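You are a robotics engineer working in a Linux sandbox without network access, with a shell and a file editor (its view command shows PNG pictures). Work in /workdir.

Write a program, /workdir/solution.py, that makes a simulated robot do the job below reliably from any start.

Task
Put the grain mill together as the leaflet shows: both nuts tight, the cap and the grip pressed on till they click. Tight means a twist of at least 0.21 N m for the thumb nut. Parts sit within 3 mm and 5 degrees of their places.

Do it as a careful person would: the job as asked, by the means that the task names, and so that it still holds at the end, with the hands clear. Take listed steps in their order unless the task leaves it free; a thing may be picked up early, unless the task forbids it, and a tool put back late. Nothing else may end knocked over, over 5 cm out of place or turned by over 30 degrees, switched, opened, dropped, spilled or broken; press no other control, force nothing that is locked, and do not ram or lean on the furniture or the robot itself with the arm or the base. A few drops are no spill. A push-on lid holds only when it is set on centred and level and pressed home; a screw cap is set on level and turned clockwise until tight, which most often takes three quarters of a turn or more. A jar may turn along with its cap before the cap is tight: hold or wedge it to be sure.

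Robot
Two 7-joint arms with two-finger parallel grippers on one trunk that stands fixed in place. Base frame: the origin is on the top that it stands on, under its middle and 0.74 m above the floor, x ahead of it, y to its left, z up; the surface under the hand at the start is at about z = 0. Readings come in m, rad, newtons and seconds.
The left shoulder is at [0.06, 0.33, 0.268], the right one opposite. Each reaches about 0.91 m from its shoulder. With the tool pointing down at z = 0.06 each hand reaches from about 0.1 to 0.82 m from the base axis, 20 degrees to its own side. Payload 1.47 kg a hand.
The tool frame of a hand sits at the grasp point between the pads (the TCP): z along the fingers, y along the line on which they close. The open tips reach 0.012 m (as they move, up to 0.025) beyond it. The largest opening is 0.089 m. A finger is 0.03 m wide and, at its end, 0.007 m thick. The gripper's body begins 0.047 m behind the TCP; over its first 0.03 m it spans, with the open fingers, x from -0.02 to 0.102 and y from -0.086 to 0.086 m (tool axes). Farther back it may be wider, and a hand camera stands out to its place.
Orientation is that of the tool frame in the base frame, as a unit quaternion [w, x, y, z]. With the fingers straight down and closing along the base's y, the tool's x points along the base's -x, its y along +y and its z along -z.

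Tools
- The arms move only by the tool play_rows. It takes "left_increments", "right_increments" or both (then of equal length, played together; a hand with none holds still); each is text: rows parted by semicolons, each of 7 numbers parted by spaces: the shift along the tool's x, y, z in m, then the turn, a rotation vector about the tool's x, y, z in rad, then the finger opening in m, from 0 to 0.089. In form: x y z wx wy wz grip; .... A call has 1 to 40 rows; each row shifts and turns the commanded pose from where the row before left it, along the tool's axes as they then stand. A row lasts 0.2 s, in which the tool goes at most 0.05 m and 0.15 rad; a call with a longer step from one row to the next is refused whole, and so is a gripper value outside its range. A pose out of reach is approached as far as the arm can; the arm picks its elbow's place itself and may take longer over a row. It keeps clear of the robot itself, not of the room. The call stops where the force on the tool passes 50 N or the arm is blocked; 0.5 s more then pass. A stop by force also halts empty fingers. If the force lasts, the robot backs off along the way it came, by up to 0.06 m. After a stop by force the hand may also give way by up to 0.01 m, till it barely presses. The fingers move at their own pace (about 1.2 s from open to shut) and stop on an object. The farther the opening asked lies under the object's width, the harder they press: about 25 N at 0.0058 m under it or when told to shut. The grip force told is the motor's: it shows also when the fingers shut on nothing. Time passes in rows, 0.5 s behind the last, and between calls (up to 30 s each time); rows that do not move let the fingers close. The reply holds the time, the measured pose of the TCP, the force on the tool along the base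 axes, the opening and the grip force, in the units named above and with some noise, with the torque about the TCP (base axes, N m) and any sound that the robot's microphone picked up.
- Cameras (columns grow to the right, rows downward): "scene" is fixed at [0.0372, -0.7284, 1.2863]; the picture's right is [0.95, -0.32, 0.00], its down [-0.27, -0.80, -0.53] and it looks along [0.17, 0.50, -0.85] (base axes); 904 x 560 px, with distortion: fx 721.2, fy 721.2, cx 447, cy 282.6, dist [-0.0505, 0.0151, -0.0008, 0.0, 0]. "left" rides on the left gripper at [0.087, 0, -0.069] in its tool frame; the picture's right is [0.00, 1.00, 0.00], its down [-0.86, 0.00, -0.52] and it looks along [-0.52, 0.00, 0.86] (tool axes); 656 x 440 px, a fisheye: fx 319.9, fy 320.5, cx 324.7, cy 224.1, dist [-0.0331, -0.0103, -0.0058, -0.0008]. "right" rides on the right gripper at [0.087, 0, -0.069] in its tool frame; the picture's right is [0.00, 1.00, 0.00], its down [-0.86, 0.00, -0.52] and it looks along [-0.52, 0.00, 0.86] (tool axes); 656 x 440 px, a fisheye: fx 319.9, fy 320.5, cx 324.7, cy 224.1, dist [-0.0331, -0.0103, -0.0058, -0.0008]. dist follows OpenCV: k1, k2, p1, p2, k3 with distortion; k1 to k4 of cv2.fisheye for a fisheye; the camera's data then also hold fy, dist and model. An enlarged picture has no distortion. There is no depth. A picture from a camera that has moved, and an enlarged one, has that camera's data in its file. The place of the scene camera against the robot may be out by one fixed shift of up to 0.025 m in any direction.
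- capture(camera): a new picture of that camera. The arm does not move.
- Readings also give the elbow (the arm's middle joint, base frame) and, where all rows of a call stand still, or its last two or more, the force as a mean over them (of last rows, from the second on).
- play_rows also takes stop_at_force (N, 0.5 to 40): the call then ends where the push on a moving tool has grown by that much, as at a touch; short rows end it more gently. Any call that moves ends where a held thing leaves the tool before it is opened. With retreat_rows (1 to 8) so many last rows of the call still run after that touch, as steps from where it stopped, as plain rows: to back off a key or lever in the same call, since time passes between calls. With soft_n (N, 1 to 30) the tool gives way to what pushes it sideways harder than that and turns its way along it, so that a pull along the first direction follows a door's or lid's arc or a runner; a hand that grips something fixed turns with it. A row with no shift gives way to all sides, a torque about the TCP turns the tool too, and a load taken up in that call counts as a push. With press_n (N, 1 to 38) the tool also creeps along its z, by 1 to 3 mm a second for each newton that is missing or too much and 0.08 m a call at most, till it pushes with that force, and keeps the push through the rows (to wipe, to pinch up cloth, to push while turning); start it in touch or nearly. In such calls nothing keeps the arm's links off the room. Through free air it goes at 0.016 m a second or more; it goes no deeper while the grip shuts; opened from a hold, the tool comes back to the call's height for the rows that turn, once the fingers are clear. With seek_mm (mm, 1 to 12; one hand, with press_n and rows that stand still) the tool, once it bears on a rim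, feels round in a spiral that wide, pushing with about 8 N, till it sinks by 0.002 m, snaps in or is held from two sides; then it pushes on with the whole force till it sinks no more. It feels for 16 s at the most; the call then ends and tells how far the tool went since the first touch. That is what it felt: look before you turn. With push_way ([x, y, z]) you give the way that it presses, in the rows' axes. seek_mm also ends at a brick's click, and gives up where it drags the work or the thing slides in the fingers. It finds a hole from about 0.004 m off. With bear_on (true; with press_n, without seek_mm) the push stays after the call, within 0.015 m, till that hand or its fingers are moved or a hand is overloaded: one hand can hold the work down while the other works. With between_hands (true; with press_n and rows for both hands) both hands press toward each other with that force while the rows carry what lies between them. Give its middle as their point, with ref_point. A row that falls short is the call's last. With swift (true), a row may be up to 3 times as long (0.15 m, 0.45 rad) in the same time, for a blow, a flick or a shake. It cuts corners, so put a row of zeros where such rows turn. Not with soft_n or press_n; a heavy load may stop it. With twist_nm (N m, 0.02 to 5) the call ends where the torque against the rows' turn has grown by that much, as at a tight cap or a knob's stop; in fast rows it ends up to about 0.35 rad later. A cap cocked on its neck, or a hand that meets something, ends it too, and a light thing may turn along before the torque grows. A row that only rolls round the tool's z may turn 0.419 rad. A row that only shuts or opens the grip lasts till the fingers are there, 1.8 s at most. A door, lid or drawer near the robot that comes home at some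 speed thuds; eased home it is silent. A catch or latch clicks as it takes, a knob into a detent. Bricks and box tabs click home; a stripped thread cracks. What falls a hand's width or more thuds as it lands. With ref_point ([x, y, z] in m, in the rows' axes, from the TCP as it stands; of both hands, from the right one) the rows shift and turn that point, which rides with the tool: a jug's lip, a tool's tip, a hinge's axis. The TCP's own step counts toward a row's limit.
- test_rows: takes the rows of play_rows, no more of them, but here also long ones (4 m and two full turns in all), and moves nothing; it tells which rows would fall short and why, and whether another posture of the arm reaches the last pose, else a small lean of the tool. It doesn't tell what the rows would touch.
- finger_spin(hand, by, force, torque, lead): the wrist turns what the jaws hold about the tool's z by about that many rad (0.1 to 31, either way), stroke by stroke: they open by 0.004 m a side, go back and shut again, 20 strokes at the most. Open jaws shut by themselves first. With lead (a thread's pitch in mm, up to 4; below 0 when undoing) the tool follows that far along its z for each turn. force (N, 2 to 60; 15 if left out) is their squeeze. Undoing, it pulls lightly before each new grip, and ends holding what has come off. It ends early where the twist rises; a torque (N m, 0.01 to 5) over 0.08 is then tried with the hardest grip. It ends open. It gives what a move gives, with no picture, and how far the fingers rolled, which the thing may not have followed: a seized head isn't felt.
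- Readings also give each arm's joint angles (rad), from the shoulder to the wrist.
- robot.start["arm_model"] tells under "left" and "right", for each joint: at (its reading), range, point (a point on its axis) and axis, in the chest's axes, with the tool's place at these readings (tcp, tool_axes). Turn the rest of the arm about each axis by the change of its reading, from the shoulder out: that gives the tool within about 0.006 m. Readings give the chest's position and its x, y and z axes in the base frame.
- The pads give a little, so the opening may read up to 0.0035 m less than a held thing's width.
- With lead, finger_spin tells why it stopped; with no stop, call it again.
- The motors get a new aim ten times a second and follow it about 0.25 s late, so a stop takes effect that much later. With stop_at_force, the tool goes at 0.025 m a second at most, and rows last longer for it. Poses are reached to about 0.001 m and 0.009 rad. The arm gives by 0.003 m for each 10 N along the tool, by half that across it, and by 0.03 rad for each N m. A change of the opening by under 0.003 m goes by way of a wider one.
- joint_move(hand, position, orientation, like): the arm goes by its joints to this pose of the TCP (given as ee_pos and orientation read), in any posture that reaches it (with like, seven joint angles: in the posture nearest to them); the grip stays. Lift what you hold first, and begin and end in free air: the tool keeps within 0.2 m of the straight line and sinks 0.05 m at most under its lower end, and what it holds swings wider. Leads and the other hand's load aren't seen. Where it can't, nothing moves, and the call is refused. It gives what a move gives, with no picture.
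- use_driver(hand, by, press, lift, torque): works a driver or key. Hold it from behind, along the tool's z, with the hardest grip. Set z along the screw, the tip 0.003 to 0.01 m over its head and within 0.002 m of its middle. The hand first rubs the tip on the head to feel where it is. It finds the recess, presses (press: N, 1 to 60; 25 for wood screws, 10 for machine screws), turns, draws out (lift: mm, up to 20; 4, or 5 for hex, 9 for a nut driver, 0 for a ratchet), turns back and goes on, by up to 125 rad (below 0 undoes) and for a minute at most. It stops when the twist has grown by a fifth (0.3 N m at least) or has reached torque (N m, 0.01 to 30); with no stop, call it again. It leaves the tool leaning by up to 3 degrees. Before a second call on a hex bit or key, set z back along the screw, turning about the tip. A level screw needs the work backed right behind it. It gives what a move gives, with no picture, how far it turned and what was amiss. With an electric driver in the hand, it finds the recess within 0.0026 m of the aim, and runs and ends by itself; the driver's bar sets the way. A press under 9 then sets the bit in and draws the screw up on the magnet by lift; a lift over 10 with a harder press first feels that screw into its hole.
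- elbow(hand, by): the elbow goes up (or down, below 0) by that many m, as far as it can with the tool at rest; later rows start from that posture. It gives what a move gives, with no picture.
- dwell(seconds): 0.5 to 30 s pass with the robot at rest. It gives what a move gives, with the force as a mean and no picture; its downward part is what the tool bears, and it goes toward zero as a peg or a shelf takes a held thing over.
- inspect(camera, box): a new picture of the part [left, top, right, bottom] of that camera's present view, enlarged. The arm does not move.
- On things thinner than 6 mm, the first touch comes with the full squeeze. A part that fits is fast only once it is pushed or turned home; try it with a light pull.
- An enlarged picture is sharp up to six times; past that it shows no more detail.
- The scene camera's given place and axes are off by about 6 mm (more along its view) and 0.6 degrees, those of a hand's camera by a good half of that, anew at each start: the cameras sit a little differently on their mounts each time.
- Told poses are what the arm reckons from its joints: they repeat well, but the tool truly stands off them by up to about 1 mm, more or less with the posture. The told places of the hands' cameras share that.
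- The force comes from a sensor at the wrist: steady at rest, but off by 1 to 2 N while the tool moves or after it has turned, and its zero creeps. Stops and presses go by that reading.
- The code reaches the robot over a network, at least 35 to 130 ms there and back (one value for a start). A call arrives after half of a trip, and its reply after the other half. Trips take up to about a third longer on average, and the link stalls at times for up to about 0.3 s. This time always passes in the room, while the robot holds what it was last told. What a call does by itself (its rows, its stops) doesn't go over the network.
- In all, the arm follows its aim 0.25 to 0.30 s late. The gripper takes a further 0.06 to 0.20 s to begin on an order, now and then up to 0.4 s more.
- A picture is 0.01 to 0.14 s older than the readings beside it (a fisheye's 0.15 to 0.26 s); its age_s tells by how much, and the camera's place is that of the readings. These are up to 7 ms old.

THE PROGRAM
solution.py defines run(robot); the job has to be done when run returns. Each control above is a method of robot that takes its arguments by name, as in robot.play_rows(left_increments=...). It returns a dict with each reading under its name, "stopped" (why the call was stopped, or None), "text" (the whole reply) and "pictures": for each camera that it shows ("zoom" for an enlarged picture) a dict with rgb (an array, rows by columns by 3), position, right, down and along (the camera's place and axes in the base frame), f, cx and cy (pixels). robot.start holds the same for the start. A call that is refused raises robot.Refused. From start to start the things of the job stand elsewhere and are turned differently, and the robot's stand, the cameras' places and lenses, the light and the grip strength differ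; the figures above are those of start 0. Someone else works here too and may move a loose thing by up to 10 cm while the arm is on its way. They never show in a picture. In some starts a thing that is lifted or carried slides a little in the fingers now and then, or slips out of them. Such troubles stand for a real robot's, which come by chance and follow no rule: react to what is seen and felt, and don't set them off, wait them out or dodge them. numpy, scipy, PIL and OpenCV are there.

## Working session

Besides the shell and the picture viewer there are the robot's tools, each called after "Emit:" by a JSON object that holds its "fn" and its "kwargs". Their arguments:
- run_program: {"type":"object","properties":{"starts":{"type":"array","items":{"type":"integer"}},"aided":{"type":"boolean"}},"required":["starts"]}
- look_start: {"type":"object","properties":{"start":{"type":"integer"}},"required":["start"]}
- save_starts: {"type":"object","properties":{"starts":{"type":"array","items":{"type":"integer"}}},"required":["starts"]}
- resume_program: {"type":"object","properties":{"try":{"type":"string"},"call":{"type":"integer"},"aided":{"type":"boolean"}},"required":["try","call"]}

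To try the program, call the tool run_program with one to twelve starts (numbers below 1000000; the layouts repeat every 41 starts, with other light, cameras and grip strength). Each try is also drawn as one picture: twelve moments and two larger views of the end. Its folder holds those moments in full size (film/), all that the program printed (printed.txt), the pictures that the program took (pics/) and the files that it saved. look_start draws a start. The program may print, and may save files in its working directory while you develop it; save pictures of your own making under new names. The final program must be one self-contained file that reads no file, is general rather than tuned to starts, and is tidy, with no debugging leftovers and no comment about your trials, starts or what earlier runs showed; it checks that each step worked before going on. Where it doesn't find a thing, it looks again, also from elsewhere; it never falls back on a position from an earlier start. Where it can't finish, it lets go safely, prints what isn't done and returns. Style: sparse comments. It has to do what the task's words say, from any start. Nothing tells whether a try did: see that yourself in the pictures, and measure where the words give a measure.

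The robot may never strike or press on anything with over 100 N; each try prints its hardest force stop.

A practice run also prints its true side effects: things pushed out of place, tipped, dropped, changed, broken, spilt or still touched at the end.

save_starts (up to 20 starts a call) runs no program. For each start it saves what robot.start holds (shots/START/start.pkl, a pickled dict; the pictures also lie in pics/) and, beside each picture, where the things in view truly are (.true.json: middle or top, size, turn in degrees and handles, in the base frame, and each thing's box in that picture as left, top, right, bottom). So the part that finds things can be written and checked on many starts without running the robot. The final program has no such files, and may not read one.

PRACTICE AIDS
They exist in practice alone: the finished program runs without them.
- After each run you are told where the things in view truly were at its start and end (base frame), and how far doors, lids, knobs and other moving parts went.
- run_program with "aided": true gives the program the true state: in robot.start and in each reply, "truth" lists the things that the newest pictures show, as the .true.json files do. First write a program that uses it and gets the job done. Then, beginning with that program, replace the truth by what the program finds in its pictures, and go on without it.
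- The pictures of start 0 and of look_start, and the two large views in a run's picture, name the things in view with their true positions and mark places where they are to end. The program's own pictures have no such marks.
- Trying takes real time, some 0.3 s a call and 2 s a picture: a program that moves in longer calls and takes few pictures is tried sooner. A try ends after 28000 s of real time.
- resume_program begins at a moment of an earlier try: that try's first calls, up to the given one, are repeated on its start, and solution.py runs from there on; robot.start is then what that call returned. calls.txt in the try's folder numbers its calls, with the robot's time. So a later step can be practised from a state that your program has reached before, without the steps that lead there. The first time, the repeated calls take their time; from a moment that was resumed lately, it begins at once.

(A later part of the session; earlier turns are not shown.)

```bash
cd /workdir; ls; wc -l src/*.py; cat build.sh; ls runs | tail -12
```

```text
__pycache__
build.sh
dev
pics
runs
shots
solution.py
src
start0
tmp
    66 src/a_math.py
    97 src/b_shape.py
   385 src/c_parts.py
   236 src/d_vision.py
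    59 src/e_kin.py
   152 src/f_arm.py
   251 src/g_room.py
   359 src/h_eyes.py
   481 src/i_job.py
  2086 total
#!/bin/bash
# build.sh [dev files...]
cd /workdir; cat src/*.py "$@" > solution.py; python -m py_compile solution.py && wc -l solution.py
020_start14
020_start15
020_start16
020_start8
021_start0
021_start10
021_start11
021_start12
021_start3
021_start5
021_start7
021_start8
```

```bash
cd /workdir; cat src/i_job.py
```

```text
# ---------------------------------------------------------------- the job

ON_SPINDLE = ('runner stone', 'feed worm', 'bridge bar', 'crank', 'spindle cap')
KEYED = ('runner stone', 'feed worm', 'crank')
DRAWER_OUT, DRAWER_HALF = 123, 70  # how far the drawer stands out before the slot, and when it is let go
PITCH, STROKE = 1.25, 170          # of the nuts' thread, and of the hand that turns them
AWKWARD = 16                       # cost of a pick above which the part is first moved to a better spot
TRIES = 10


def picking_legs(hand, part, pose):
    hang = hand[2, 3] - part.bottom(pose)
    if part.name in RACK_PLACES:
        nears = [shift(z=45) @ hand]
    else:
        nears = [hand @ shift(z=-back) for back in ((45,) if lean(hand) > 165 else (45, 140))]
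    return [[raised(near, CRUISE - 15 + hang), near, hand] for near in nears]


def fitting_legs(hand, part, pose):
    if part.name == 'meal drawer':
        ways = [[shift(45 * side, -DRAWER_OUT, 230), shift(45 * side, -DRAWER_OUT - 3, 20),
                 shift(3 * side, -DRAWER_OUT - abs(side), 0.8) @ turn(z=3 * side), shift(0, -DRAWER_HALF, 0.8)]
                for side in (0, -1, 1)]
        return [[pose @ step @ inv(pose) @ hand for step in way] for way in ways]
    near = shift(z=part.gates[0] + 28) @ hand
    strokes = [hand @ turn(z=STROKE * k / 2) for k in (-1, 0, 1, 0)] * (part.name == 'thumb nut')
    return [[raised(shift(z=45) @ near, CRUISE - 15 + hand[2, 3] - pose[2, 3]), near, hand, *strokes]]


class Job:
    def __init__(self, robot):
        self.room = Room(robot)
        self.eyes = Eyes(self.room)
        self.snapped = set()

    def options(self, part, grasps, poses, make_legs):
        """For each arm and grasp, the best stance for the part at any of the poses."""
        room, obstacles, best = self.room, self.room.obstacles(part), {}
        mates = room.assembly() if room.on_course(part, poses[0]) else [room.rack] * (part.name in RACK_PLACES)
        cases = [(grasp, leg) for grasp in grasps for pose in poses for leg in make_legs(pose @ grasp.pose, part, pose)]
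        costs = np.array([grasp.cost + room.crowding(leg, grasp.opening, obstacles) for grasp, leg in cases])
        for i in np.flatnonzero(costs < np.inf):
            grasp, leg = cases[i]
            costs[i] += room.scraping(leg, apply(inv(grasp.pose), part.shape.cloud[::2]), room.obstacles(part, *mates))
            costs[i] += norm(leg[1][:2, 3] - leg[2][:2, 3]) / 60
            costs[i] += 9 * (not mates and room.screened(leg[1], part.focus(leg[2] @ inv(grasp.pose)), obstacles))
        for arm in room.arms * bool(cases):
            for (grasp, _), stance in zip(cases, room.stances(arm, [leg for _, leg in cases], costs)):
                if stance.cost < getattr(best.get((arm, grasp)), 'cost', np.inf):
                    best[arm, grasp] = stance
        return best

    def placings(self, part, grasps, make_legs=fitting_legs):
        return self.options(part, grasps, part.alike(self.room.seat(part)), make_legs)

    def plan(self, part, pose):
        """The grasp and the two stances with which one hand takes the part from pose and fits it, or None."""
        grasps = part.grasps
        if not upright(pose):
            grasps = part.turnings(pose) if part.name == 'spindle' else []
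        picks, places = self.options(part, grasps, part.alike(pose), picking_legs), self.placings(part, grasps)
        plans = [(key[1], picks[key], places[key]) for key in picks if key in places]
        return min(plans, key=lambda plan: plan[1].cost + plan[2].cost, default=None)

    def workable(self, part, pose):
        if upright(pose) or part.name == 'spindle':
            return self.plan(part, pose)
        return self.options(part, part.turnings(pose), part.alike(pose), picking_legs)

    def free_spot(self, part, arm, grasp, choosy=True):
        """A stance for setting the part down where a hand can go on with it, or None. A part that is to lie
        on its side has its top toward the arm, or else across."""
        room = self.room
        front, left = room.corner
        spots = corners(np.arange(130, front - 130, 35), np.arange(left - 1080, left - 130, 35), (4,))
        space = distances(spots, [*room.obstacles(part), self.drawer_way()], 150) - part.shape.radius
        strain = abs(norm(spots[:, :2] - arm.chain.shoulder[:2], axis=1) - 380)
        order = np.argsort(ramp(strain, 60, 200) + ramp(space, 90, 20))
        fingers = apply(part.lying(0, 0, rest=grasp.rest) @ grasp.pose, gripper(grasp.opening).hull)
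        lift = shift(z=np.clip(1 - fingers[:, 2].min(), 0, 6))
        for (x, y, _), facing in itertools.product(spots[order][space[order] > 20][:48:3], (1.1, 0)):
            poses = [lift @ part.lying(x, y, yaw, grasp.rest) for yaw in range(0, 360, 20)]
            poses = [pose for pose in poses if abs(pose[:2, 2] @ unit(arm.chain.shoulder[:2] - (x, y)) - facing) < 0.3]
            stance = poses and self.options(part, [grasp], poses, picking_legs).get((arm, grasp))
            if stance and (not choosy or self.workable(part, part.flat(stance.leg[-1] @ inv(grasp.pose)))):
                return stance

    def drawer_way(self):
        drawer = self.room.parts[0]
        return Shape().box(both(65), (-80 if drawer.fitted else -215, -65), (0, 60)), self.room.mill.pose

    def move_aside(self, part, limit=np.inf):
        """Puts the part on a better spot, nearer to upright if it has fallen over. False if no hand can take it."""
        pose, grasps = part.pose, part.shiftings(part.pose) if lean(part.pose) > 17 else []
        if part.name != 'spindle':
            grasps += [*part.grasps, *part.holds] if upright(pose) else part.turnings(pose)
        picks = self.options(part, grasps, part.alike(pose), picking_legs)
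        for (arm, grasp), start in sorted(picks.items(), key=lambda pick: pick[1].cost)[:12]:
            goal = start.cost < limit and self.free_spot(part, arm, grasp)
            if goal:
                self.pick(part, grasp, start)
                self.set_down(goal)
                return True
        return False

    def make_room(self, part):
        """Moves the part, or else the nearest of its neighbours."""
        cloud = apply(part.pose, part.shape.cloud)
        gaps = {other: distances(cloud, [(other.shape, other.pose)], 99).min() for other in self.room.loose()}
        neighbours = sorted((other for other in gaps if gaps[other] < 90 and other is not part), key=gaps.get)
        if not any(map(self.move_aside, (part, *neighbours))):
            self.nudge(part)

    def nudges(self, part):
        """Legs for the shut fingers that take the part away from what it lies against, each with its cost and
        whether they draw it by its top instead of shoving it."""
        room, obstacles = self.room, self.room.obstacles(part)
        cloud, middle, bottom = apply(part.pose, part.shape.cloud), part.focus(part.pose), part.bottom(part.pose)
        top = cloud[np.argmax(cloud[:, 2] - 0.4 * norm((cloud - middle)[:, :2], axis=1))]

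        def hindrance(way):
            return np.ptp(cloud @ way) / 15 - distances(cloud + 25 * way, obstacles, 30).mean()

        ways = sorted(ring(1, 0), key=hindrance)[:4]
        for (rank, way), yaw, tilt in itertools.product(enumerate(ways), range(0, 360, 90), (0, -25, 25, -45)):
            rear = cloud[np.argmin(cloud @ way + 2 * abs(np.cross(cloud - middle, way)[:, 2]))]
            starts = [(rear, back, bottom + up) for back in (11, 20, 34) for up in (2, 10) if bottom + up < rear[2] + 9]
            starts += [(top, -6 * (not tilt), top[2] - 1)] * (yaw % 180 == 0)
            for point, back, tip in starts:
                x, y, _ = point - back * way
                hand = clasp(0, tip, np.degrees(np.arctan2(way[1], way[0])) + yaw, tilt, x, y, inset=0)
                leg = [raised(hand, CRUISE), hand, shift(*way * (40 + max(back, 5))) @ hand]
                own = 20 if point is top else room.crowding(leg[:2], 0, [(part.shape, part.pose)]) / 4
                yield leg, rank + abs(tilt) / 5 + own + room.crowding(leg, 0, obstacles), point is top

    def nudge(self, part):
        room = self.room
        if np.ptp(apply(part.pose, part.shape.hull)[:, 2]) > 80:
            raise Trouble('no hand can take it')
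        legs, costs, by_top = zip(*self.nudges(part))
        drawing = {stance: top for arm in room.arms for stance, top in zip(room.stances(arm, legs, costs), by_top)}
        stance = cheapest(drawing)
        arm, (_, start, end) = room.go(stance), stance.leg
        arm.set_grip(0)
        arm.move(shift(z=35) @ start)
        if drawing[stance]:
            arm.move(shift(z=-3) @ start, step=2, stop_at_force=3)
            arm.press(4, between(arm.aim, end @ inv(start) @ arm.aim, 3))
        else:
            arm.move(start, end, step=3, stop_at_force=5)
        arm.move(shift(z=45) @ arm.aim, step=10)
        raise Lost('it lies where no hand can take it')

    def set_down(self, stance):
        arm, part = self.room.go(stance), stance.arm.load
        self.eyes.sight_load(arm)
        pose = stance.leg[-1] @ inv(arm.grasp.pose)
        hand = pose @ inv(arm.hold)
        arm.move(shift(z=30) @ stance.leg[1])
        arm.move(stance.leg[1], shift(z=5) @ hand, shift(z=-3) @ hand, step=(5, 5, 1), stop_at_force=4)
        if norm(arm.pose[:3, 3] - hand[:3, 3]) > 6:
            raise Lost('something lies on the spot that was meant for it')
        self.release(arm)
        part.pose = part.flat(pose)
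        arm.retreat()

    def take(self, part, grasp, stance):
        """Comes down to the part, looking at it twice, and grips it."""
        room, arm = self.room, self.room.go(stance)
        top, near, planned = stance.leg
        part.pose, approach = part.nearest(part.pose, planned @ inv(grasp.pose)), inv(planned) @ near
        with contextlib.suppress(Lost):
            self.eyes.track(arm, part)
        hand = part.pose @ grasp.pose
        if room.crowding([top, hand @ approach, hand], grasp.opening, room.obstacles(part)) == np.inf:
            raise Trouble('the hand cannot get at it')
        if norm(rotvec(inv(planned) @ hand)) < 20:
            arm.grip = grasp.opening
            arm.move(hand @ approach)
            self.eyes.track(arm, part)
        hand = part.pose @ grasp.pose
        if norm(rotvec(inv(planned) @ hand)) >= 20:
            raise Trouble('it has been turned')
        if not arm.move(hand @ shift(*6 * unit(approach[:3, 3])), hand, step=(5, 1.5), stop_at_force=6):
            if norm(arm.pose[:3, 3] - hand[:3, 3]) > 3:
                raise Lost('the fingers met something on their way to it')
            arm.move(shift(z=1) @ arm.aim)
        arm.set_grip(grasp.width - 12)
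        if not -4.2 < arm.width - grasp.width < 3:
            raise Lost('the fingers did not close on it')
        part.last = part.pose
        arm.load, arm.grasp, arm.hold, arm.clamp = part, grasp, inv(grasp.pose), arm.width

    def pick(self, part, grasp, stance):
        self.take(part, grasp, stance)
        top, near, hand = stance.leg
        stance.arm.move(stance.arm.aim @ inv(hand) @ near, top, step=(8, 35))

    def release(self, arm):
        arm.load = None
        arm.set_grip(arm.clamp + 12)
        arm.move(arm.aim @ shift(z=-45), step=10)

    def course(self, part, seat):
        """Gives the part's pose at each height over its seat, to suit how its mate stands."""
        room, aside, twisted = self.room, np.zeros(3), 0.0
        if part.name in ON_SPINDLE:
            spindle = room.part('spindle').pose
            aside = (apply(spindle, (0, 0, 159)) - seat[:3, 3]) * (1, 1, 0)
            twisted = wrap(heading(spindle) - heading(seat), 90) * (part.name in KEYED)
        if part.name == 'crank grip':
            seat = shift(*apply(room.part('crank').pose, (75, 0, 43)) - (0, 0, 17) - seat[:3, 3]) @ seat
        return lambda height: (shift(*aside * ramp(height - part.gates[0], -30, -12))
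                               @ seat @ shift(z=height) @ turn(z=twisted))

    def line_up(self, part, stance):
        """Comes down to just over the mate, measuring it and the held part. Gives the part's course."""
        room, eyes, arm = self.room, self.eyes, stance.arm
        way_round = part.nearest(UPRIGHT, inv(room.seat(part)) @ stance.leg[-1] @ inv(arm.grasp.pose))
        mouth = apply(room.seat(part), (0, 0, part.gates[0] - 10))
        views = [arm.zoom(apply(room.mill.pose, (0, 0, 100)), 125)]
        mate = room.part('crank' if part.name == 'crank grip' else 'spindle')
        loose = part.name in (*ON_SPINDLE, 'crank grip')
        if loose:
            views.append(arm.zoom(mouth, 45))
        eyes.sight_load(arm)
        arm.move(room.seat(part) @ way_round @ shift(z=part.gates[0] + 28) @ inv(arm.hold))
        views.append(arm.zoom(mouth, 110 if part.shape.radius > 50 and not loose else 50))
        eyes.sight_mill(arm, views)
        if loose:
            eyes.sight_fitted(mate, views, (0.3, 0.3, 0.3, 0.7, 0.7, 2))
        eyes.sight_load(arm)
        return self.course(part, room.seat(part) @ way_round)

    def sink(self, arm, part, course):
        """Lowers the part along its course till it touches. Gives its height over the seat."""
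        heights = [max(-2, self.height(arm, course))]
        while heights[-1] > -2.5:
            slow = any(-3.5 < heights[-1] - gate < 6 for gate in (*part.gates, 0))
            heights.append(heights[-1] - (1.2 if slow else 4))
        arm.follow([course(h) @ inv(arm.hold) for h in heights[1:]], stop_at_force=5)
        return self.height(arm, course)

    def height(self, arm, course):
        return (arm.pose @ arm.hold)[2, 3] - course(0)[2, 3]

    def lower(self, arm, part, course, goal=1.5):
        """Works the part down over its mate till it is no higher than goal."""
        if self.sink(arm, part, course) < goal:
            return
        for attempt in range(0 if part.name == 'spindle' else 4):
            self.eyes.sight_load(arm, wide=False)
            if attempt % 2 and part.period:
                swings = 5 * np.sin(np.linspace(0, 2 * np.pi, 17))
                arm.press(4, [arm.aim @ arm.hold @ turn(z=angle) @ inv(arm.hold) for angle in swings])
            elif self.height(arm, course) > goal:
                arm.press(8, seek_mm=3)
            if self.sink(arm, part, course) < goal + 1.5:
                return
        for aside in np.vstack([np.zeros(3), ring(2, 0, n=6), ring(3.6, 0, n=10)]):
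            arm.move(shift(z=4) @ arm.aim)
            self.eyes.sight_load(arm, wide=False)
            arm.move(shift(*aside) @ course(self.height(arm, course)) @ inv(arm.hold), step=1, stop_at_force=8)
            if self.sink(arm, part, lambda height: shift(*aside) @ course(height)) < goal + 1.5:
                return
        raise Trouble('it does not go down to its seat')

    def insert(self, arm, part, course):
        self.lower(arm, part, course)
        self.release(arm)

    def slide_in(self, stance):
        """Sets the drawer on the apron and slides it half-way into its slot."""
        room, eyes, arm = self.room, self.eyes, stance.arm
        way = [inv(room.mill.pose) @ hand @ arm.hold for hand in stance.leg[1:]]
        eyes.sight_mill(arm, [arm.zoom(apply(room.mill.pose, (0, 0, 100)), 125)])
        eyes.sight_load(arm)
        arm.move(shift(z=55) @ room.mill.pose @ way[0] @ inv(arm.hold))
        eyes.sight_load(arm)
        over, mouth, inside = (room.mill.pose @ pose @ inv(arm.hold) for pose in way)
        if not arm.move(over, step=5, stop_at_force=6):
            raise Lost('something lies before the slot')
        for aside, up in itertools.product((0, 1.8, -1.8), (0, -1.2, 1.2)):
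            offset = shift(*aside * room.mill.pose[:2, 0], up)
            arm.move(offset @ mouth, step=3, stop_at_force=10)
            if arm.move(offset @ inside, step=3, stop_at_force=6):
                self.release(arm)
                return arm.retreat()
        raise Trouble('it does not go into the slot')

    def push_stances(self, drawer):
        """Ways to push the drawer home: by its tab, or with shut fingers against the tab's end."""
        room, seat = self.room, self.room.seat(drawer)
        pushes = leaning(0, 26, (0, -25, 25, -45, 45), (0, 180), 3, y=-83.6 - 7, inset=1)
        pushes += leaning(0, 20, (0,), both(90), y=-83.6 - 15) + leaning(7.8, 13, (0,), both(90), y=-82)
        starts = [seat @ shift(0, -DRAWER_HALF - 11 * (not push.width)) @ push.pose for push in pushes]
        legs = [[raised(start, CRUISE), start, seat @ push.pose] for push, start in zip(pushes, starts)]
        costs = [push.cost + room.crowding(leg, push.opening, room.obstacles(drawer))
                 for push, leg in zip(pushes, legs)]
        return {stance: push for arm in room.arms for stance, push in zip(room.stances(arm, legs, costs), pushes)}

    def push_home(self, drawer):
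        room, seat, pushes = self.room, self.room.seat(drawer), self.push_stances(drawer)
        stance = cheapest(pushes)
        arm = room.go(stance)
        start, end = arm.base @ inv(room.mill.pose) @ stance.leg[1:]
        arm.grip = pushes[stance].opening * bool(pushes[stance].width)
        arm.move(shift(z=35) @ start)
        if not arm.move(start, step=5, stop_at_force=6):
            raise Lost('the fingers met something on their way to its tab')
        arm.set_grip(0)
        unhindered = arm.move(*(shift(*far * seat[:3, 1]) @ end for far in (-9, 5)), step=(5, 1), stop_at_force=8)
        short = (end - arm.pose)[:3, 3] @ seat[:3, 1]
        arm.set_grip(pushes[stance].opening * bool(pushes[stance].width))
        arm.move(*(shift(*-8 * seat[:2, 1], up) @ arm.aim for up in (0, 45)), step=10)
        if unhindered or short > 9:
            raise Trouble('it did not go in to its stop')
        drawer.pose = seat
        self.confirm(arm, drawer, 2.5)

    def stroke(self, arm, part, course, sweep, step, torque):
        """Takes a new grip on the nut and turns it. True if its resistance rose to the torque."""
        height = max(0, part.pose[2, 3] - course(0)[2, 3])
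        middle = course(height + 1.5) @ arm.grasp.pose
        arm.set_grip(arm.clamp + 8)
        arm.roll(-sweep / 2 - heading(inv(middle) @ arm.aim))
        arm.move(middle @ turn(z=-sweep / 2))
        idle = arm.torque
        arm.set_grip(arm.clamp - 8)
        resisted = not arm.roll(sweep, step, PITCH * (height > 0), twist_nm=max(0.15, torque + idle - arm.torque))
        part.pose = course(height - PITCH * (heading(inv(middle) @ arm.pose) + sweep / 2) / 360)
        return resisted

    def screw_on(self, arm, part, course):
        self.lower(arm, part, course, part.gates[-1] + 1.5)
        part.pose, arm.load = course(min(self.height(arm, course), part.gates[-1])), None
        stroke, torque, tight = functools.partial(self.stroke, arm, part, course), 0.3, 0
        for count in range(1, 31):
            if not stroke(STROKE, 22, 0.15):
                continue
            if part.pose[2, 3] - course(0)[2, 3] < 4:
                tight += sum(stroke(60, 1.5, torque) for _ in range(2))
                if tight >= 2:
                    return self.release(arm)
                torque = max(0.225, torque - 0.02)
            elif stroke(60, 1.5, 0.15):
                for _ in range(count + 1):
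                    stroke(-STROKE, 12, 1.0)
                raise Trouble('it jams on the thread')
        raise Trouble('it does not get tight')

    def click_on(self, arm, part, course):
        """Sets the part on, then presses on its top with shut fingers till it snaps."""
        arm.heard = ''
        self.lower(arm, part, course, 5)
        over = arm.aim @ shift(z=-45)
        top = shift(*course(part.shape.high[2] + tip_reach(0))[:3, 3] - over[:3, 3]) @ over
        self.release(arm)
        arm.set_grip(0)
        arm.move(shift(z=7) @ top, shift(z=-3) @ top, step=(5, 1), stop_at_force=4)
        for force in (14, 22, 32):
            arm.press(force, [arm.aim] * 6)
            if 'snap' in arm.heard:
                self.snapped.add(part)
                break
        arm.move(over, step=10)
        arm.set_grip(OPEN)
        part.pose = course(0)
        if part not in self.snapped:
            raise Trouble('it does not click')

    def confirm(self, arm, part, tolerance=4.5):
        """Backs away and checks in pictures that the part sits in its place."""
        room, eyes, expected = self.room, self.eyes, part.pose
        views = [eyes.close_up(arm, part, expected)]
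        arm.move(raised(shift(z=40) @ arm.aim, CRUISE))
        arm.set_grip(OPEN)
        for side in (None, 180, 90, 270):
            arm = eyes.look_at(part.focus(expected), 200, side) if side else arm
            views.append(eyes.close_up(arm, part, expected))
            score = eyes.sight_fitted(part, views[-2:])
            off, part.pose = inv(room.seat(part)) @ part.pose, expected
            if score > LIKELY and norm(off[:3, 3]) < tolerance and lean(off) < 4:
                part.pose, part.fitted = room.seat(part) @ turn(z=heading(off)), True
                return
        raise Lost('it is not in its place')

    def fetch(self, part):
        """Takes the part up, moving things aside if need be. Gives the stance for fitting it."""
        arm = self.room.active
        if arm.load is part:
            return cheapest([stance for stance in self.placings(part, [arm.grasp]).values() if stance.arm is arm])
        for _ in range(5):
            plan = self.plan(part, part.pose)
            if not plan:
                self.make_room(part)
            elif plan[1].cost < AWKWARD or not self.move_aside(part, plan[1].cost - 5):
                self.pick(part, *plan[:2])
                return plan[2]
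        raise Trouble('no hand can take it to its place')

    def fit_drawer(self, drawer):
        room = self.room
        if not room.on_course(drawer, drawer.pose):
            for part in room.loose():
                in_the_way = distances(apply(part.pose, part.shape.cloud), [self.drawer_way()], 1).min() < 0
                if in_the_way and part is not drawer:
                    self.move_aside(part)
            goal = self.fetch(drawer)
            room.go(goal)
            self.slide_in(goal)
        self.push_home(drawer)

    def fit_part(self, part):
        room = self.room
        if part.name == 'meal drawer':
            return self.fit_drawer(part)
        if part in room.loose() and room.on_course(part, part.pose):
            grasps = {stance: key[1] for key, stance in self.placings(part, part.grasps, picking_legs).items()}
            goal = cheapest(grasps)
            self.take(part, grasps[goal], goal)
            course = self.course(part, part.nearest(room.seat(part), part.pose))
        else:
            goal = self.fetch(part)
            room.go(goal)
            course = self.line_up(part, goal)
        methods = {'thumb nut': self.screw_on, 'spindle cap': self.click_on, 'crank grip': self.click_on}
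        methods.get(part.name, self.insert)(goal.arm, part, course)
        self.confirm(goal.arm, part)

    def let_go(self, keep=None):
        """Draws the working hand back and sets down what it holds."""
        room, arm = self.room, self.room.active
        if not arm.load:
            arm.set_grip(arm.width + 12)
        arm.retreat()
        part = arm.load
        if part and part is not keep:
            origins = [] if room.on_course(part, part.last) else [arm.grasp]
            back = self.options(part, origins, part.alike(part.last), picking_legs).get((arm, arm.grasp))
            self.set_down(cheapest(filter(None, [back or self.free_spot(part, arm, arm.grasp, False)])))
        if not arm.load:
            arm.set_grip(OPEN)

    def recover(self, part, trouble):
        spot = self.room.active.pose[:3, 3]
        self.room.dead_ends.append(self.room.stance)
        self.let_go(keep=part if part.name == 'spindle' else None)
        if isinstance(trouble, Lost) and not self.room.active.load:
            self.eyes.review(spot)

    def assemble(self):
        for part in self.room.parts:
            trouble = None
            for _ in range(TRIES):
                try:
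                    if trouble:
                        self.recover(part, trouble)
                    if part.pose is None:
                        raise Lost('it was not found')
                    self.fit_part(part)
                    break
                except Trouble as error:
                    trouble = error
            else:
                raise Trouble(f'{part.name}: {trouble}')


def run(robot):
    job = Job(robot)
    room = job.room
    try:
        job.eyes.explore()
        job.assemble()
    except (Trouble, robot.Refused) as trouble:
        print(f'Stopped ({trouble}). Not fitted:', ', '.join(part.name for part in room.parts if not part.fitted))
        with contextlib.suppress(Trouble, robot.Refused):
            job.let_go()
    with contextlib.suppress(Trouble):
        room.go(room.rest(room.active))
```

Emit:
{"fn": "run_program", "kwargs": {"starts": [41,44,46,47,48,49,50,51], "aided": true}}

```text
start 41: the program ran to its end; ended at 334 s after 175 calls; force stops 0; side effects: mill bush is still touched; picture: runs/022_start41/film.png
truly, at the start (base frame, m): meal drawer middle [0.659, 0.154, 0.019], turned 140.0 degrees; bearing bush middle [0.362, 0.209, 0.012], turned 72.0 degrees; bed stone middle [0.269, 0.247, 0.009], turned -148.0 degrees; spindle middle [0.405, -0.146, 0.09], turned -96.0 degrees; runner stone middle [0.475, 0.138, 0.01], turned 87.0 degrees; feed worm middle [0.475, 0.007, 0.011], turned -63.0 degrees; stone case middle [0.279, 0.468, 0.027], turned -35.0 degrees; grain hopper middle [0.547, 0.46, 0.023], turned 159.0 degrees; bridge bar middle [0.455, -0.237, 0.026], turned -96.0 degrees; pillar middle [0.396, -0.23, 0.053], turned -96.0 degrees; pillar middle [0.388, -0.305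, 0.053], turned -96.0 degrees; crank middle [0.203, -0.235, 0.015], turned -20.0 degrees; thumb nut middle [0.077, -0.045, 0.008], turned -91.0 degrees; thumb nut middle [0.103, -0.24, 0.008], turned 94.0 degrees; spindle cap middle [0.388, -0.424, 0.008], turned 113.0 degrees; crank grip middle [0.531, -0.23, 0.025], turned 146.0 degrees
truly, at the end (base frame, m): meal drawer middle [0.342, 0.036, 0.027], turned -90.0 degrees; bearing bush middle [0.358, 0.035, 0.062], turned 60.0 degrees; bed stone middle [0.269, 0.247, 0.009], turned -148.0 degrees; spindle middle [0.405, -0.146, 0.09], turned -96.0 degrees; runner stone middle [0.475, 0.138, 0.01], turned 87.0 degrees; feed worm middle [0.475, 0.007, 0.011], turned -63.0 degrees; stone case middle [0.279, 0.468, 0.027], turned -35.0 degrees; grain hopper middle [0.547, 0.46, 0.023], turned 159.0 degrees; bridge bar middle [0.455, -0.237, 0.026], turned -96.0 degrees; pillar middle [0.396, -0.23, 0.053], turned -96.0 degrees; pillar middle [0.388, -0.305, 0.053], turned -96.0 degrees; crank middle [0.203, -0.235, 0.015], turned -20.0 degrees; thumb nut middle [0.077, -0.045, 0.008], turned -91.0 degrees; thumb nut middle [0.103, -0.24, 0.008], turned 94.0 degrees; spindle cap middle [0.388, -0.424, 0.008], turned 113.0 degrees; crank grip middle [0.531, -0.23, 0.025], turned 146.0 degrees
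FAIL Refused('row 1 steps farther than a row can; nothing moved')
END 607 1

start 44: the program ran to its end; ended at 965 s after 322 calls; force stops 0; side effects: none; picture: runs/022_start44/film.png
truly, at the start (base frame, m): meal drawer middle [0.446, 0.221, 0.019], turned 86.0 degrees; bearing bush middle [0.303, 0.044, 0.012], turned 172.0 degrees; bed stone middle [0.227, 0.307, 0.009], turned -75.0 degrees; spindle middle [0.244, -0.135, 0.09], turned -92.0 degrees; runner stone middle [-0.003, 0.422, 0.01], turned -67.0 degrees; feed worm middle [-0.045, 0.227, 0.011], turned -178.0 degrees; stone case middle [0.199, 0.452, 0.027], turned -82.0 degrees; grain hopper middle [0.499, 0.41, 0.023], turned -8.0 degrees; bridge bar middle [0.301, -0.222, 0.026], turned -92.0 degrees; pillar middle [0.241, -0.219, 0.053], turned -92.0 degrees; pillar middle [0.238, -0.294, 0.053], turned -92.0 degrees; crank middle [0.359, -0.29, 0.015], turned 85.0 degrees; thumb nut middle [0.023, -0.125, 0.008], turned -121.0 degrees; thumb nut middle [0.098, -0.116, 0.008], turned -179.0 degrees; spindle cap middle [0.11, -0.193, 0.008], turned 59.0 degrees; crank grip middle [0.238, -0.049, 0.025], turned 121.0 degrees
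truly, at the end (base frame, m): meal drawer middle [0.533, 0.303, 0.019], turned 50.0 degrees; bearing bush middle [0.303, 0.044, 0.012], turned 172.0 degrees; bed stone middle [0.227, 0.307, 0.009], turned -75.0 degrees; spindle middle [0.244, -0.135, 0.09], turned -92.0 degrees; runner stone middle [-0.003, 0.422, 0.01], turned -67.0 degrees; feed worm middle [-0.045, 0.227, 0.011], turned -178.0 degrees; stone case middle [0.199, 0.452, 0.027], turned -82.0 degrees; grain hopper middle [0.411, 0.507, 0.023], turned 160.0 degrees; bridge bar middle [0.301, -0.222, 0.026], turned -92.0 degrees; pillar middle [0.241, -0.219, 0.053], turned -92.0 degrees; pillar middle [0.238, -0.294, 0.053], turned -92.0 degrees; crank middle [0.359, -0.29, 0.015], turned 85.0 degrees; thumb nut middle [0.023, -0.125, 0.008], turned -121.0 degrees; thumb nut middle [0.098, -0.116, 0.008], turned -179.0 degrees; spindle cap middle [0.11, -0.193, 0.008], turned 59.0 degrees; crank grip middle [0.238, -0.049, 0.025], turned 121.0 degrees
FAIL Trouble('meal drawer: it lies where no hand can take it')
END 2576 0

start 46: the program ran to its end; ended at 1191 s after 703 calls; force stops 0; side effects: none; picture: runs/022_start46/film.png
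truly, at the start (base frame, m): meal drawer middle [0.616, 0.079, 0.019], turned 95.0 degrees; bearing bush middle [0.484, 0.111, 0.012], turned -7.0 degrees; bed stone middle [0.33, 0.133, 0.009], turned 94.0 degrees; spindle middle [0.413, -0.295, 0.09], turned -80.0 degrees; runner stone middle [0.136, 0.207, 0.01], turned -84.0 degrees; feed worm middle [0.489, -0.168, 0.011], turned -36.0 degrees; stone case middle [0.371, 0.286, 0.027], turned -97.0 degrees; grain hopper middle [0.534, 0.244, 0.023], turned 72.0 degrees; bridge bar middle [0.487, -0.368, 0.026], turned -80.0 degrees; pillar middle [0.427, -0.379, 0.053], turned -80.0 degrees; pillar middle [0.441, -0.452, 0.053], turned -80.0 degrees; crank middle [0.474, -0.046, 0.015], turned 178.0 degrees; thumb nut middle [0.216, -0.064, 0.008], turned -100.0 degrees; thumb nut middle [0.194, -0.515, 0.008], turned -112.0 degrees; spindle cap middle [0.304, -0.209, 0.008], turned 72.0 degrees; crank grip middle [0.176, -0.229, 0.025], turned 63.0 degrees
truly, at the end (base frame, m): meal drawer middle [0.342, -0.064, 0.027], turned -90.0 degrees; bed stone middle [0.358, -0.065, 0.071], turned 90.0 degrees; spindle middle [0.358, -0.064, 0.13], turned -90.0 degrees; runner stone middle [0.358, -0.064, 0.091], turned 0.0 degrees; feed worm middle [0.359, -0.064, 0.112], turned -90.0 degrees; stone case middle [0.359, -0.066, 0.089], turned 90.0 degrees; grain hopper middle [0.359, -0.066, 0.131], turned 40.0 degrees; bridge bar middle [0.358, -0.064, 0.166], turned 90.0 degrees; pillar middle [0.359, 0.007, 0.115], turned 6.0 degrees; pillar middle [0.359, -0.138, 0.115], turned 29.0 degrees; crank middle [0.358, -0.102, 0.193], turned -90.0 degrees; thumb nut middle [0.358, -0.137, 0.179], turned -160.0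 degrees; thumb nut middle [0.358, 0.007, 0.179], turned -57.0 degrees; spindle cap middle [0.358, -0.064, 0.208], turned 62.0 degrees; crank grip middle [0.359, -0.14, 0.222], turned -57.0 degrees
END 1848 16

start 47: the program ran to its end; ended at 1424 s after 803 calls; force stops 0; side effects: none; picture: runs/022_start47/film.png
truly, at the start (base frame, m): meal drawer middle [0.362, 0.112, 0.019], turned -141.0 degrees; bearing bush middle [0.18, -0.281, 0.012], turned 33.0 degrees; bed stone middle [0.056, 0.112, 0.009], turned 39.0 degrees; spindle middle [0.309, -0.295, 0.09], turned -92.0 degrees; runner stone middle [0.171, 0.089, 0.01], turned -142.0 degrees; feed worm middle [0.521, 0.047, 0.011], turned -131.0 degrees; stone case middle [0.222, 0.32, 0.027], turned 125.0 degrees; grain hopper middle [0.448, 0.274, 0.023], turned -8.0 degrees; bridge bar middle [0.366, -0.382, 0.026], turned -92.0 degrees; pillar middle [0.306, -0.38, 0.053], turned -92.0 degrees; pillar middle [0.303, -0.455, 0.053], turned -92.0 degrees; crank middle [0.098, -0.061, 0.015], turned 64.0 degrees; thumb nut middle [0.375, -0.072, 0.008], turned 161.0 degrees; thumb nut middle [0.148, -0.415, 0.008], turned -46.0 degrees; spindle cap middle [0.441, -0.408, 0.008], turned -81.0 degrees; crank grip middle [0.102, -0.206, 0.025], turned -61.0 degrees
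truly, at the end (base frame, m): meal drawer middle [0.242, -0.066, 0.027], turned -90.0 degrees; bed stone middle [0.258, -0.065, 0.071], turned -90.0 degrees; spindle middle [0.258, -0.065, 0.13], turned 1.0 degrees; runner stone middle [0.257, -0.065, 0.091], turned -179.0 degrees; feed worm middle [0.257, -0.064, 0.112], turned -89.0 degrees; stone case middle [0.258, -0.066, 0.089], turned -90.0 degrees; grain hopper middle [0.258, -0.066, 0.131], turned 99.0 degrees; bridge bar middle [0.258, -0.065, 0.166], turned 90.0 degrees; pillar middle [0.258, 0.007, 0.115], turned 15.0 degrees; pillar middle [0.257, -0.137, 0.115], turned -143.0 degrees; crank middle [0.259, -0.102, 0.193], turned -89.0 degrees; thumb nut middle [0.258, -0.137, 0.179], turned -160.0 degrees; thumb nut middle [0.258, 0.007, 0.179], turned 106.0 degrees; spindle cap middle [0.257, -0.065, 0.208], turned -138.0 degrees; crank grip middle [0.26, -0.141, 0.221], turned -72.0 degrees; peg board middle [0.306, -0.38, 0.017], turned -92.0 degrees
END 2103 16

start 48: the program ran to its end; ended at 1281 s after 748 calls; force stops 0; side effects: none; picture: runs/022_start48/film.png
truly, at the start (base frame, m): meal drawer middle [0.564, 0.198, 0.019], turned 135.0 degrees; bearing bush middle [0.449, 0.2, 0.012], turned 22.0 degrees; bed stone middle [0.122, 0.103, 0.009], turned -51.0 degrees; spindle middle [0.392, -0.131, 0.09], turned -84.0 degrees; runner stone middle [0.233, 0.239, 0.01], turned -116.0 degrees; feed worm middle [0.465, -0.002, 0.011], turned -175.0 degrees; stone case middle [0.333, 0.451, 0.027], turned -96.0 degrees; grain hopper middle [0.546, 0.46, 0.023], turned -77.0 degrees; bridge bar middle [0.46, -0.21, 0.026], turned -84.0 degrees; pillar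 middle [0.401, -0.216, 0.053], turned -84.0 degrees; pillar middle [0.408, -0.291, 0.053], turned -84.0 degrees; crank middle [0.373, -0.37, 0.019], turned -86.0 degrees; thumb nut middle [0.437, 0.057, 0.008], turned 31.0 degrees; thumb nut middle [0.105, -0.212, 0.008], turned -75.0 degrees; spindle cap middle [0.188, -0.066, 0.008], turned -83.0 degrees; crank grip middle [0.337, -0.036, 0.025], turned 94.0 degrees
truly, at the end (base frame, m): meal drawer middle [0.292, 0.086, 0.027], turned -90.0 degrees; bearing bush middle [0.308, 0.085, 0.062], turned 28.0 degrees; bed stone middle [0.308, 0.085, 0.071], turned -90.0 degrees; spindle middle [0.308, 0.086, 0.13], turned 0.0 degrees; runner stone middle [0.307, 0.086, 0.091], turned 180.0 degrees; feed worm middle [0.307, 0.085, 0.112], turned 90.0 degrees; stone case middle [0.307, 0.086, 0.089], turned -90.0 degrees; grain hopper middle [0.307, 0.087, 0.131], turned -88.0 degrees; bridge bar middle [0.308, 0.086, 0.166], turned -90.0 degrees; pillar middle [0.309, 0.157, 0.115], turned -15.0 degrees; pillar middle [0.309, 0.013, 0.115], turned -1.0 degrees; crank middle [0.307, 0.048, 0.193], turned -91.0 degrees; thumb nut middle [0.308, 0.013, 0.179], turned -6.0 degrees; thumb nut middle [0.308, 0.157, 0.179], turned 85.0 degrees; spindle cap middle [0.308, 0.086, 0.208], turned -117.0 degrees; crank grip middle [0.307, 0.009, 0.221], turned 92.0 degrees
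END 1998 16

start 49: the program ran to its end; ended at 1303 s after 733 calls; force stops 0; side effects: none; picture: runs/022_start49/film.png
truly, at the start (base frame, m): meal drawer middle [0.678, 0.258, 0.019], turned 123.0 degrees; bearing bush middle [0.218, 0.038, 0.012], turned 28.0 degrees; bed stone middle [0.081, 0.151, 0.009], turned -101.0 degrees; spindle middle [0.408, -0.17, 0.09], turned -90.0 degrees; runner stone middle [0.176, 0.461, 0.01], turned -76.0 degrees; feed worm middle [0.12, -0.019, 0.011], turned -92.0 degrees; stone case middle [0.426, 0.361, 0.027], turned -62.0 degrees; grain hopper middle [0.544, 0.105, 0.023], turned -5.0 degrees; bridge bar middle [0.468, -0.255, 0.026], turned -90.0 degrees; pillar middle [0.408, -0.255, 0.053], turned -90.0 degrees; pillar middle [0.408, -0.33, 0.053], turned -90.0 degrees; crank middle [0.443, -0.458, 0.015], turned -14.0 degrees; thumb nut middle [0.297, 0.208, 0.008], turned 169.0 degrees; thumb nut middle [0.34, -0.096, 0.008], turned 149.0 degrees; spindle cap middle [0.212, -0.165, 0.008], turned 82.0 degrees; crank grip middle [0.282, -0.301, 0.025], turned -42.0 degrees
truly, at the end (base frame, m): meal drawer middle [0.342, 0.036, 0.027], turned -90.0 degrees; bed stone middle [0.358, 0.035, 0.071], turned 90.0 degrees; spindle middle [0.358, 0.035, 0.13], turned -1.0 degrees; runner stone middle [0.359, 0.035, 0.091], turned -91.0 degrees; feed worm middle [0.358, 0.035, 0.112], turned 89.0 degrees; stone case middle [0.357, 0.035, 0.089], turned 90.0 degrees; grain hopper middle [0.357, 0.035, 0.131], turned -49.0 degrees; bridge bar middle [0.359, 0.035, 0.166], turned -90.0 degrees; pillar middle [0.357, -0.037, 0.115], turned -2.0 degrees; crank middle [0.358,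 -0.003, 0.193], turned -91.0 degrees; thumb nut middle [0.358, 0.107, 0.179], turned 139.0 degrees; thumb nut middle [0.358, -0.037, 0.179], turned -178.0 degrees; spindle cap middle [0.358, 0.034, 0.208], turned -54.0 degrees; crank grip middle [0.357, -0.042, 0.221], turned -38.0 degrees
END 1960 16

start 50: the program ran to its end; ended at 1364 s after 754 calls; force stops 0; side effects: none; picture: runs/022_start50/film.png
truly, at the start (base frame, m): meal drawer middle [0.545, 0.147, 0.019], turned -73.0 degrees; bearing bush middle [0.144, -0.157, 0.012], turned 154.0 degrees; bed stone middle [0.228, 0.167, 0.009], turned 35.0 degrees; spindle middle [0.367, -0.218, 0.09], turned -88.0 degrees; runner stone middle [0.124, 0.164, 0.01], turned -125.0 degrees; feed worm middle [0.353, 0.139, 0.011], turned 137.0 degrees; stone case middle [0.301, 0.394, 0.027], turned -108.0 degrees; grain hopper middle [0.498, 0.401, 0.023], turned 165.0 degrees; bridge bar middle [0.43, -0.3, 0.026], turned -88.0 degrees; pillar middle [0.37, -0.302, 0.053], turned -88.0 degrees; pillar middle [0.373, -0.377, 0.053], turned -88.0 degrees; crank middle [0.294, -0.386, 0.019], turned 180.0 degrees; thumb nut middle [0.118, -0.213, 0.008], turned -47.0 degrees; thumb nut middle [0.216, -0.432, 0.008], turned -19.0 degrees; spindle cap middle [0.434, -0.058, 0.008], turned 90.0 degrees; crank grip middle [0.238, -0.182, 0.025], turned -89.0 degrees
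truly, at the end (base frame, m): meal drawer middle [0.292, -0.014, 0.027], turned -90.0 degrees; bed stone middle [0.308, -0.016, 0.071], turned 90.0 degrees; spindle middle [0.308, -0.015, 0.13], turned -1.0 degrees; runner stone middle [0.308, -0.014, 0.091], turned -92.0 degrees; feed worm middle [0.307, -0.015, 0.112], turned -90.0 degrees; stone case middle [0.308, -0.015, 0.089], turned 90.0 degrees; grain hopper middle [0.308, -0.015, 0.131], turned 106.0 degrees; bridge bar middle [0.308, -0.016, 0.166], turned -90.0 degrees; pillar middle [0.309, 0.057, 0.115], turned 10.0 degrees; pillar middle [0.307, -0.087, 0.115], turned 15.0 degrees; crank middle [0.307, -0.053, 0.193], turned -91.0 degrees; thumb nut middle [0.308, -0.087, 0.179], turned -121.0 degrees; thumb nut middle [0.308, 0.057, 0.179], turned 15.0 degrees; spindle cap middle [0.308, -0.015, 0.208], turned 148.0 degrees; crank grip middle [0.307, -0.092, 0.221], turned -163.0 degrees
END 2110 16

start 51: the program ran to its end; ended at 1243 s after 730 calls; force stops 0; side effects: none; picture: runs/022_start51/film.png
truly, at the start (base frame, m): meal drawer middle [0.45, -0.006, 0.019], turned -86.0 degrees; bearing bush middle [0.601, -0.033, 0.012], turned 84.0 degrees; bed stone middle [0.159, 0.076, 0.009], turned -137.0 degrees; spindle middle [0.348, -0.337, 0.09], turned -89.0 degrees; runner stone middle [0.481, 0.282, 0.01], turned 1.0 degrees; feed worm middle [0.423, -0.21, 0.011], turned -92.0 degrees; stone case middle [0.326, 0.16, 0.027], turned -90.0 degrees; grain hopper middle [0.534, 0.133, 0.023], turned -174.0 degrees; bridge bar middle [0.41, -0.421, 0.026], turned -89.0 degrees; pillar middle [0.35, -0.422, 0.053], turned -89.0 degrees; pillar middle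 [0.351, -0.497, 0.053], turned -89.0 degrees; crank middle [0.186, -0.485, 0.015], turned 118.0 degrees; thumb nut middle [0.059, -0.499, 0.008], turned 52.0 degrees; thumb nut middle [0.476, -0.175, 0.008], turned 46.0 degrees; spindle cap middle [0.373, -0.27, 0.008], turned -101.0 degrees; crank grip middle [0.184, -0.336, 0.025], turned -97.0 degrees
truly, at the end (base frame, m): meal drawer middle [0.292, -0.116, 0.027], turned -90.0 degrees; bearing bush middle [0.308, -0.115, 0.062], turned 66.0 degrees; spindle middle [0.308, -0.114, 0.13], turned -89.0 degrees; runner stone middle [0.309, -0.114, 0.091], turned -178.0 degrees; feed worm middle [0.309, -0.114, 0.112], turned 1.0 degrees; stone case middle [0.308, -0.114, 0.089], turned 90.0 degrees; grain hopper middle [0.308, -0.114, 0.131], turned 146.0 degrees; bridge bar middle [0.309, -0.114, 0.166], turned 90.0 degrees; pillar middle [0.308, -0.043, 0.115], turned 26.0 degrees; pillar middle [0.308, -0.187, 0.115], turned -147.0 degrees; crank middle [0.309, -0.152, 0.193], turned -89.0 degrees; thumb nut middle [0.308, -0.187, 0.179], turned 158.0 degrees; thumb nut middle [0.308, -0.043, 0.179], turned 38.0 degrees; spindle cap middle [0.308, -0.115, 0.208], turned 66.0 degrees; crank grip middle [0.309, -0.191, 0.221], turned -4.0 degrees; peg board middle [0.349, -0.422, 0.017], turned -89.0 degrees
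END 1967 16
```

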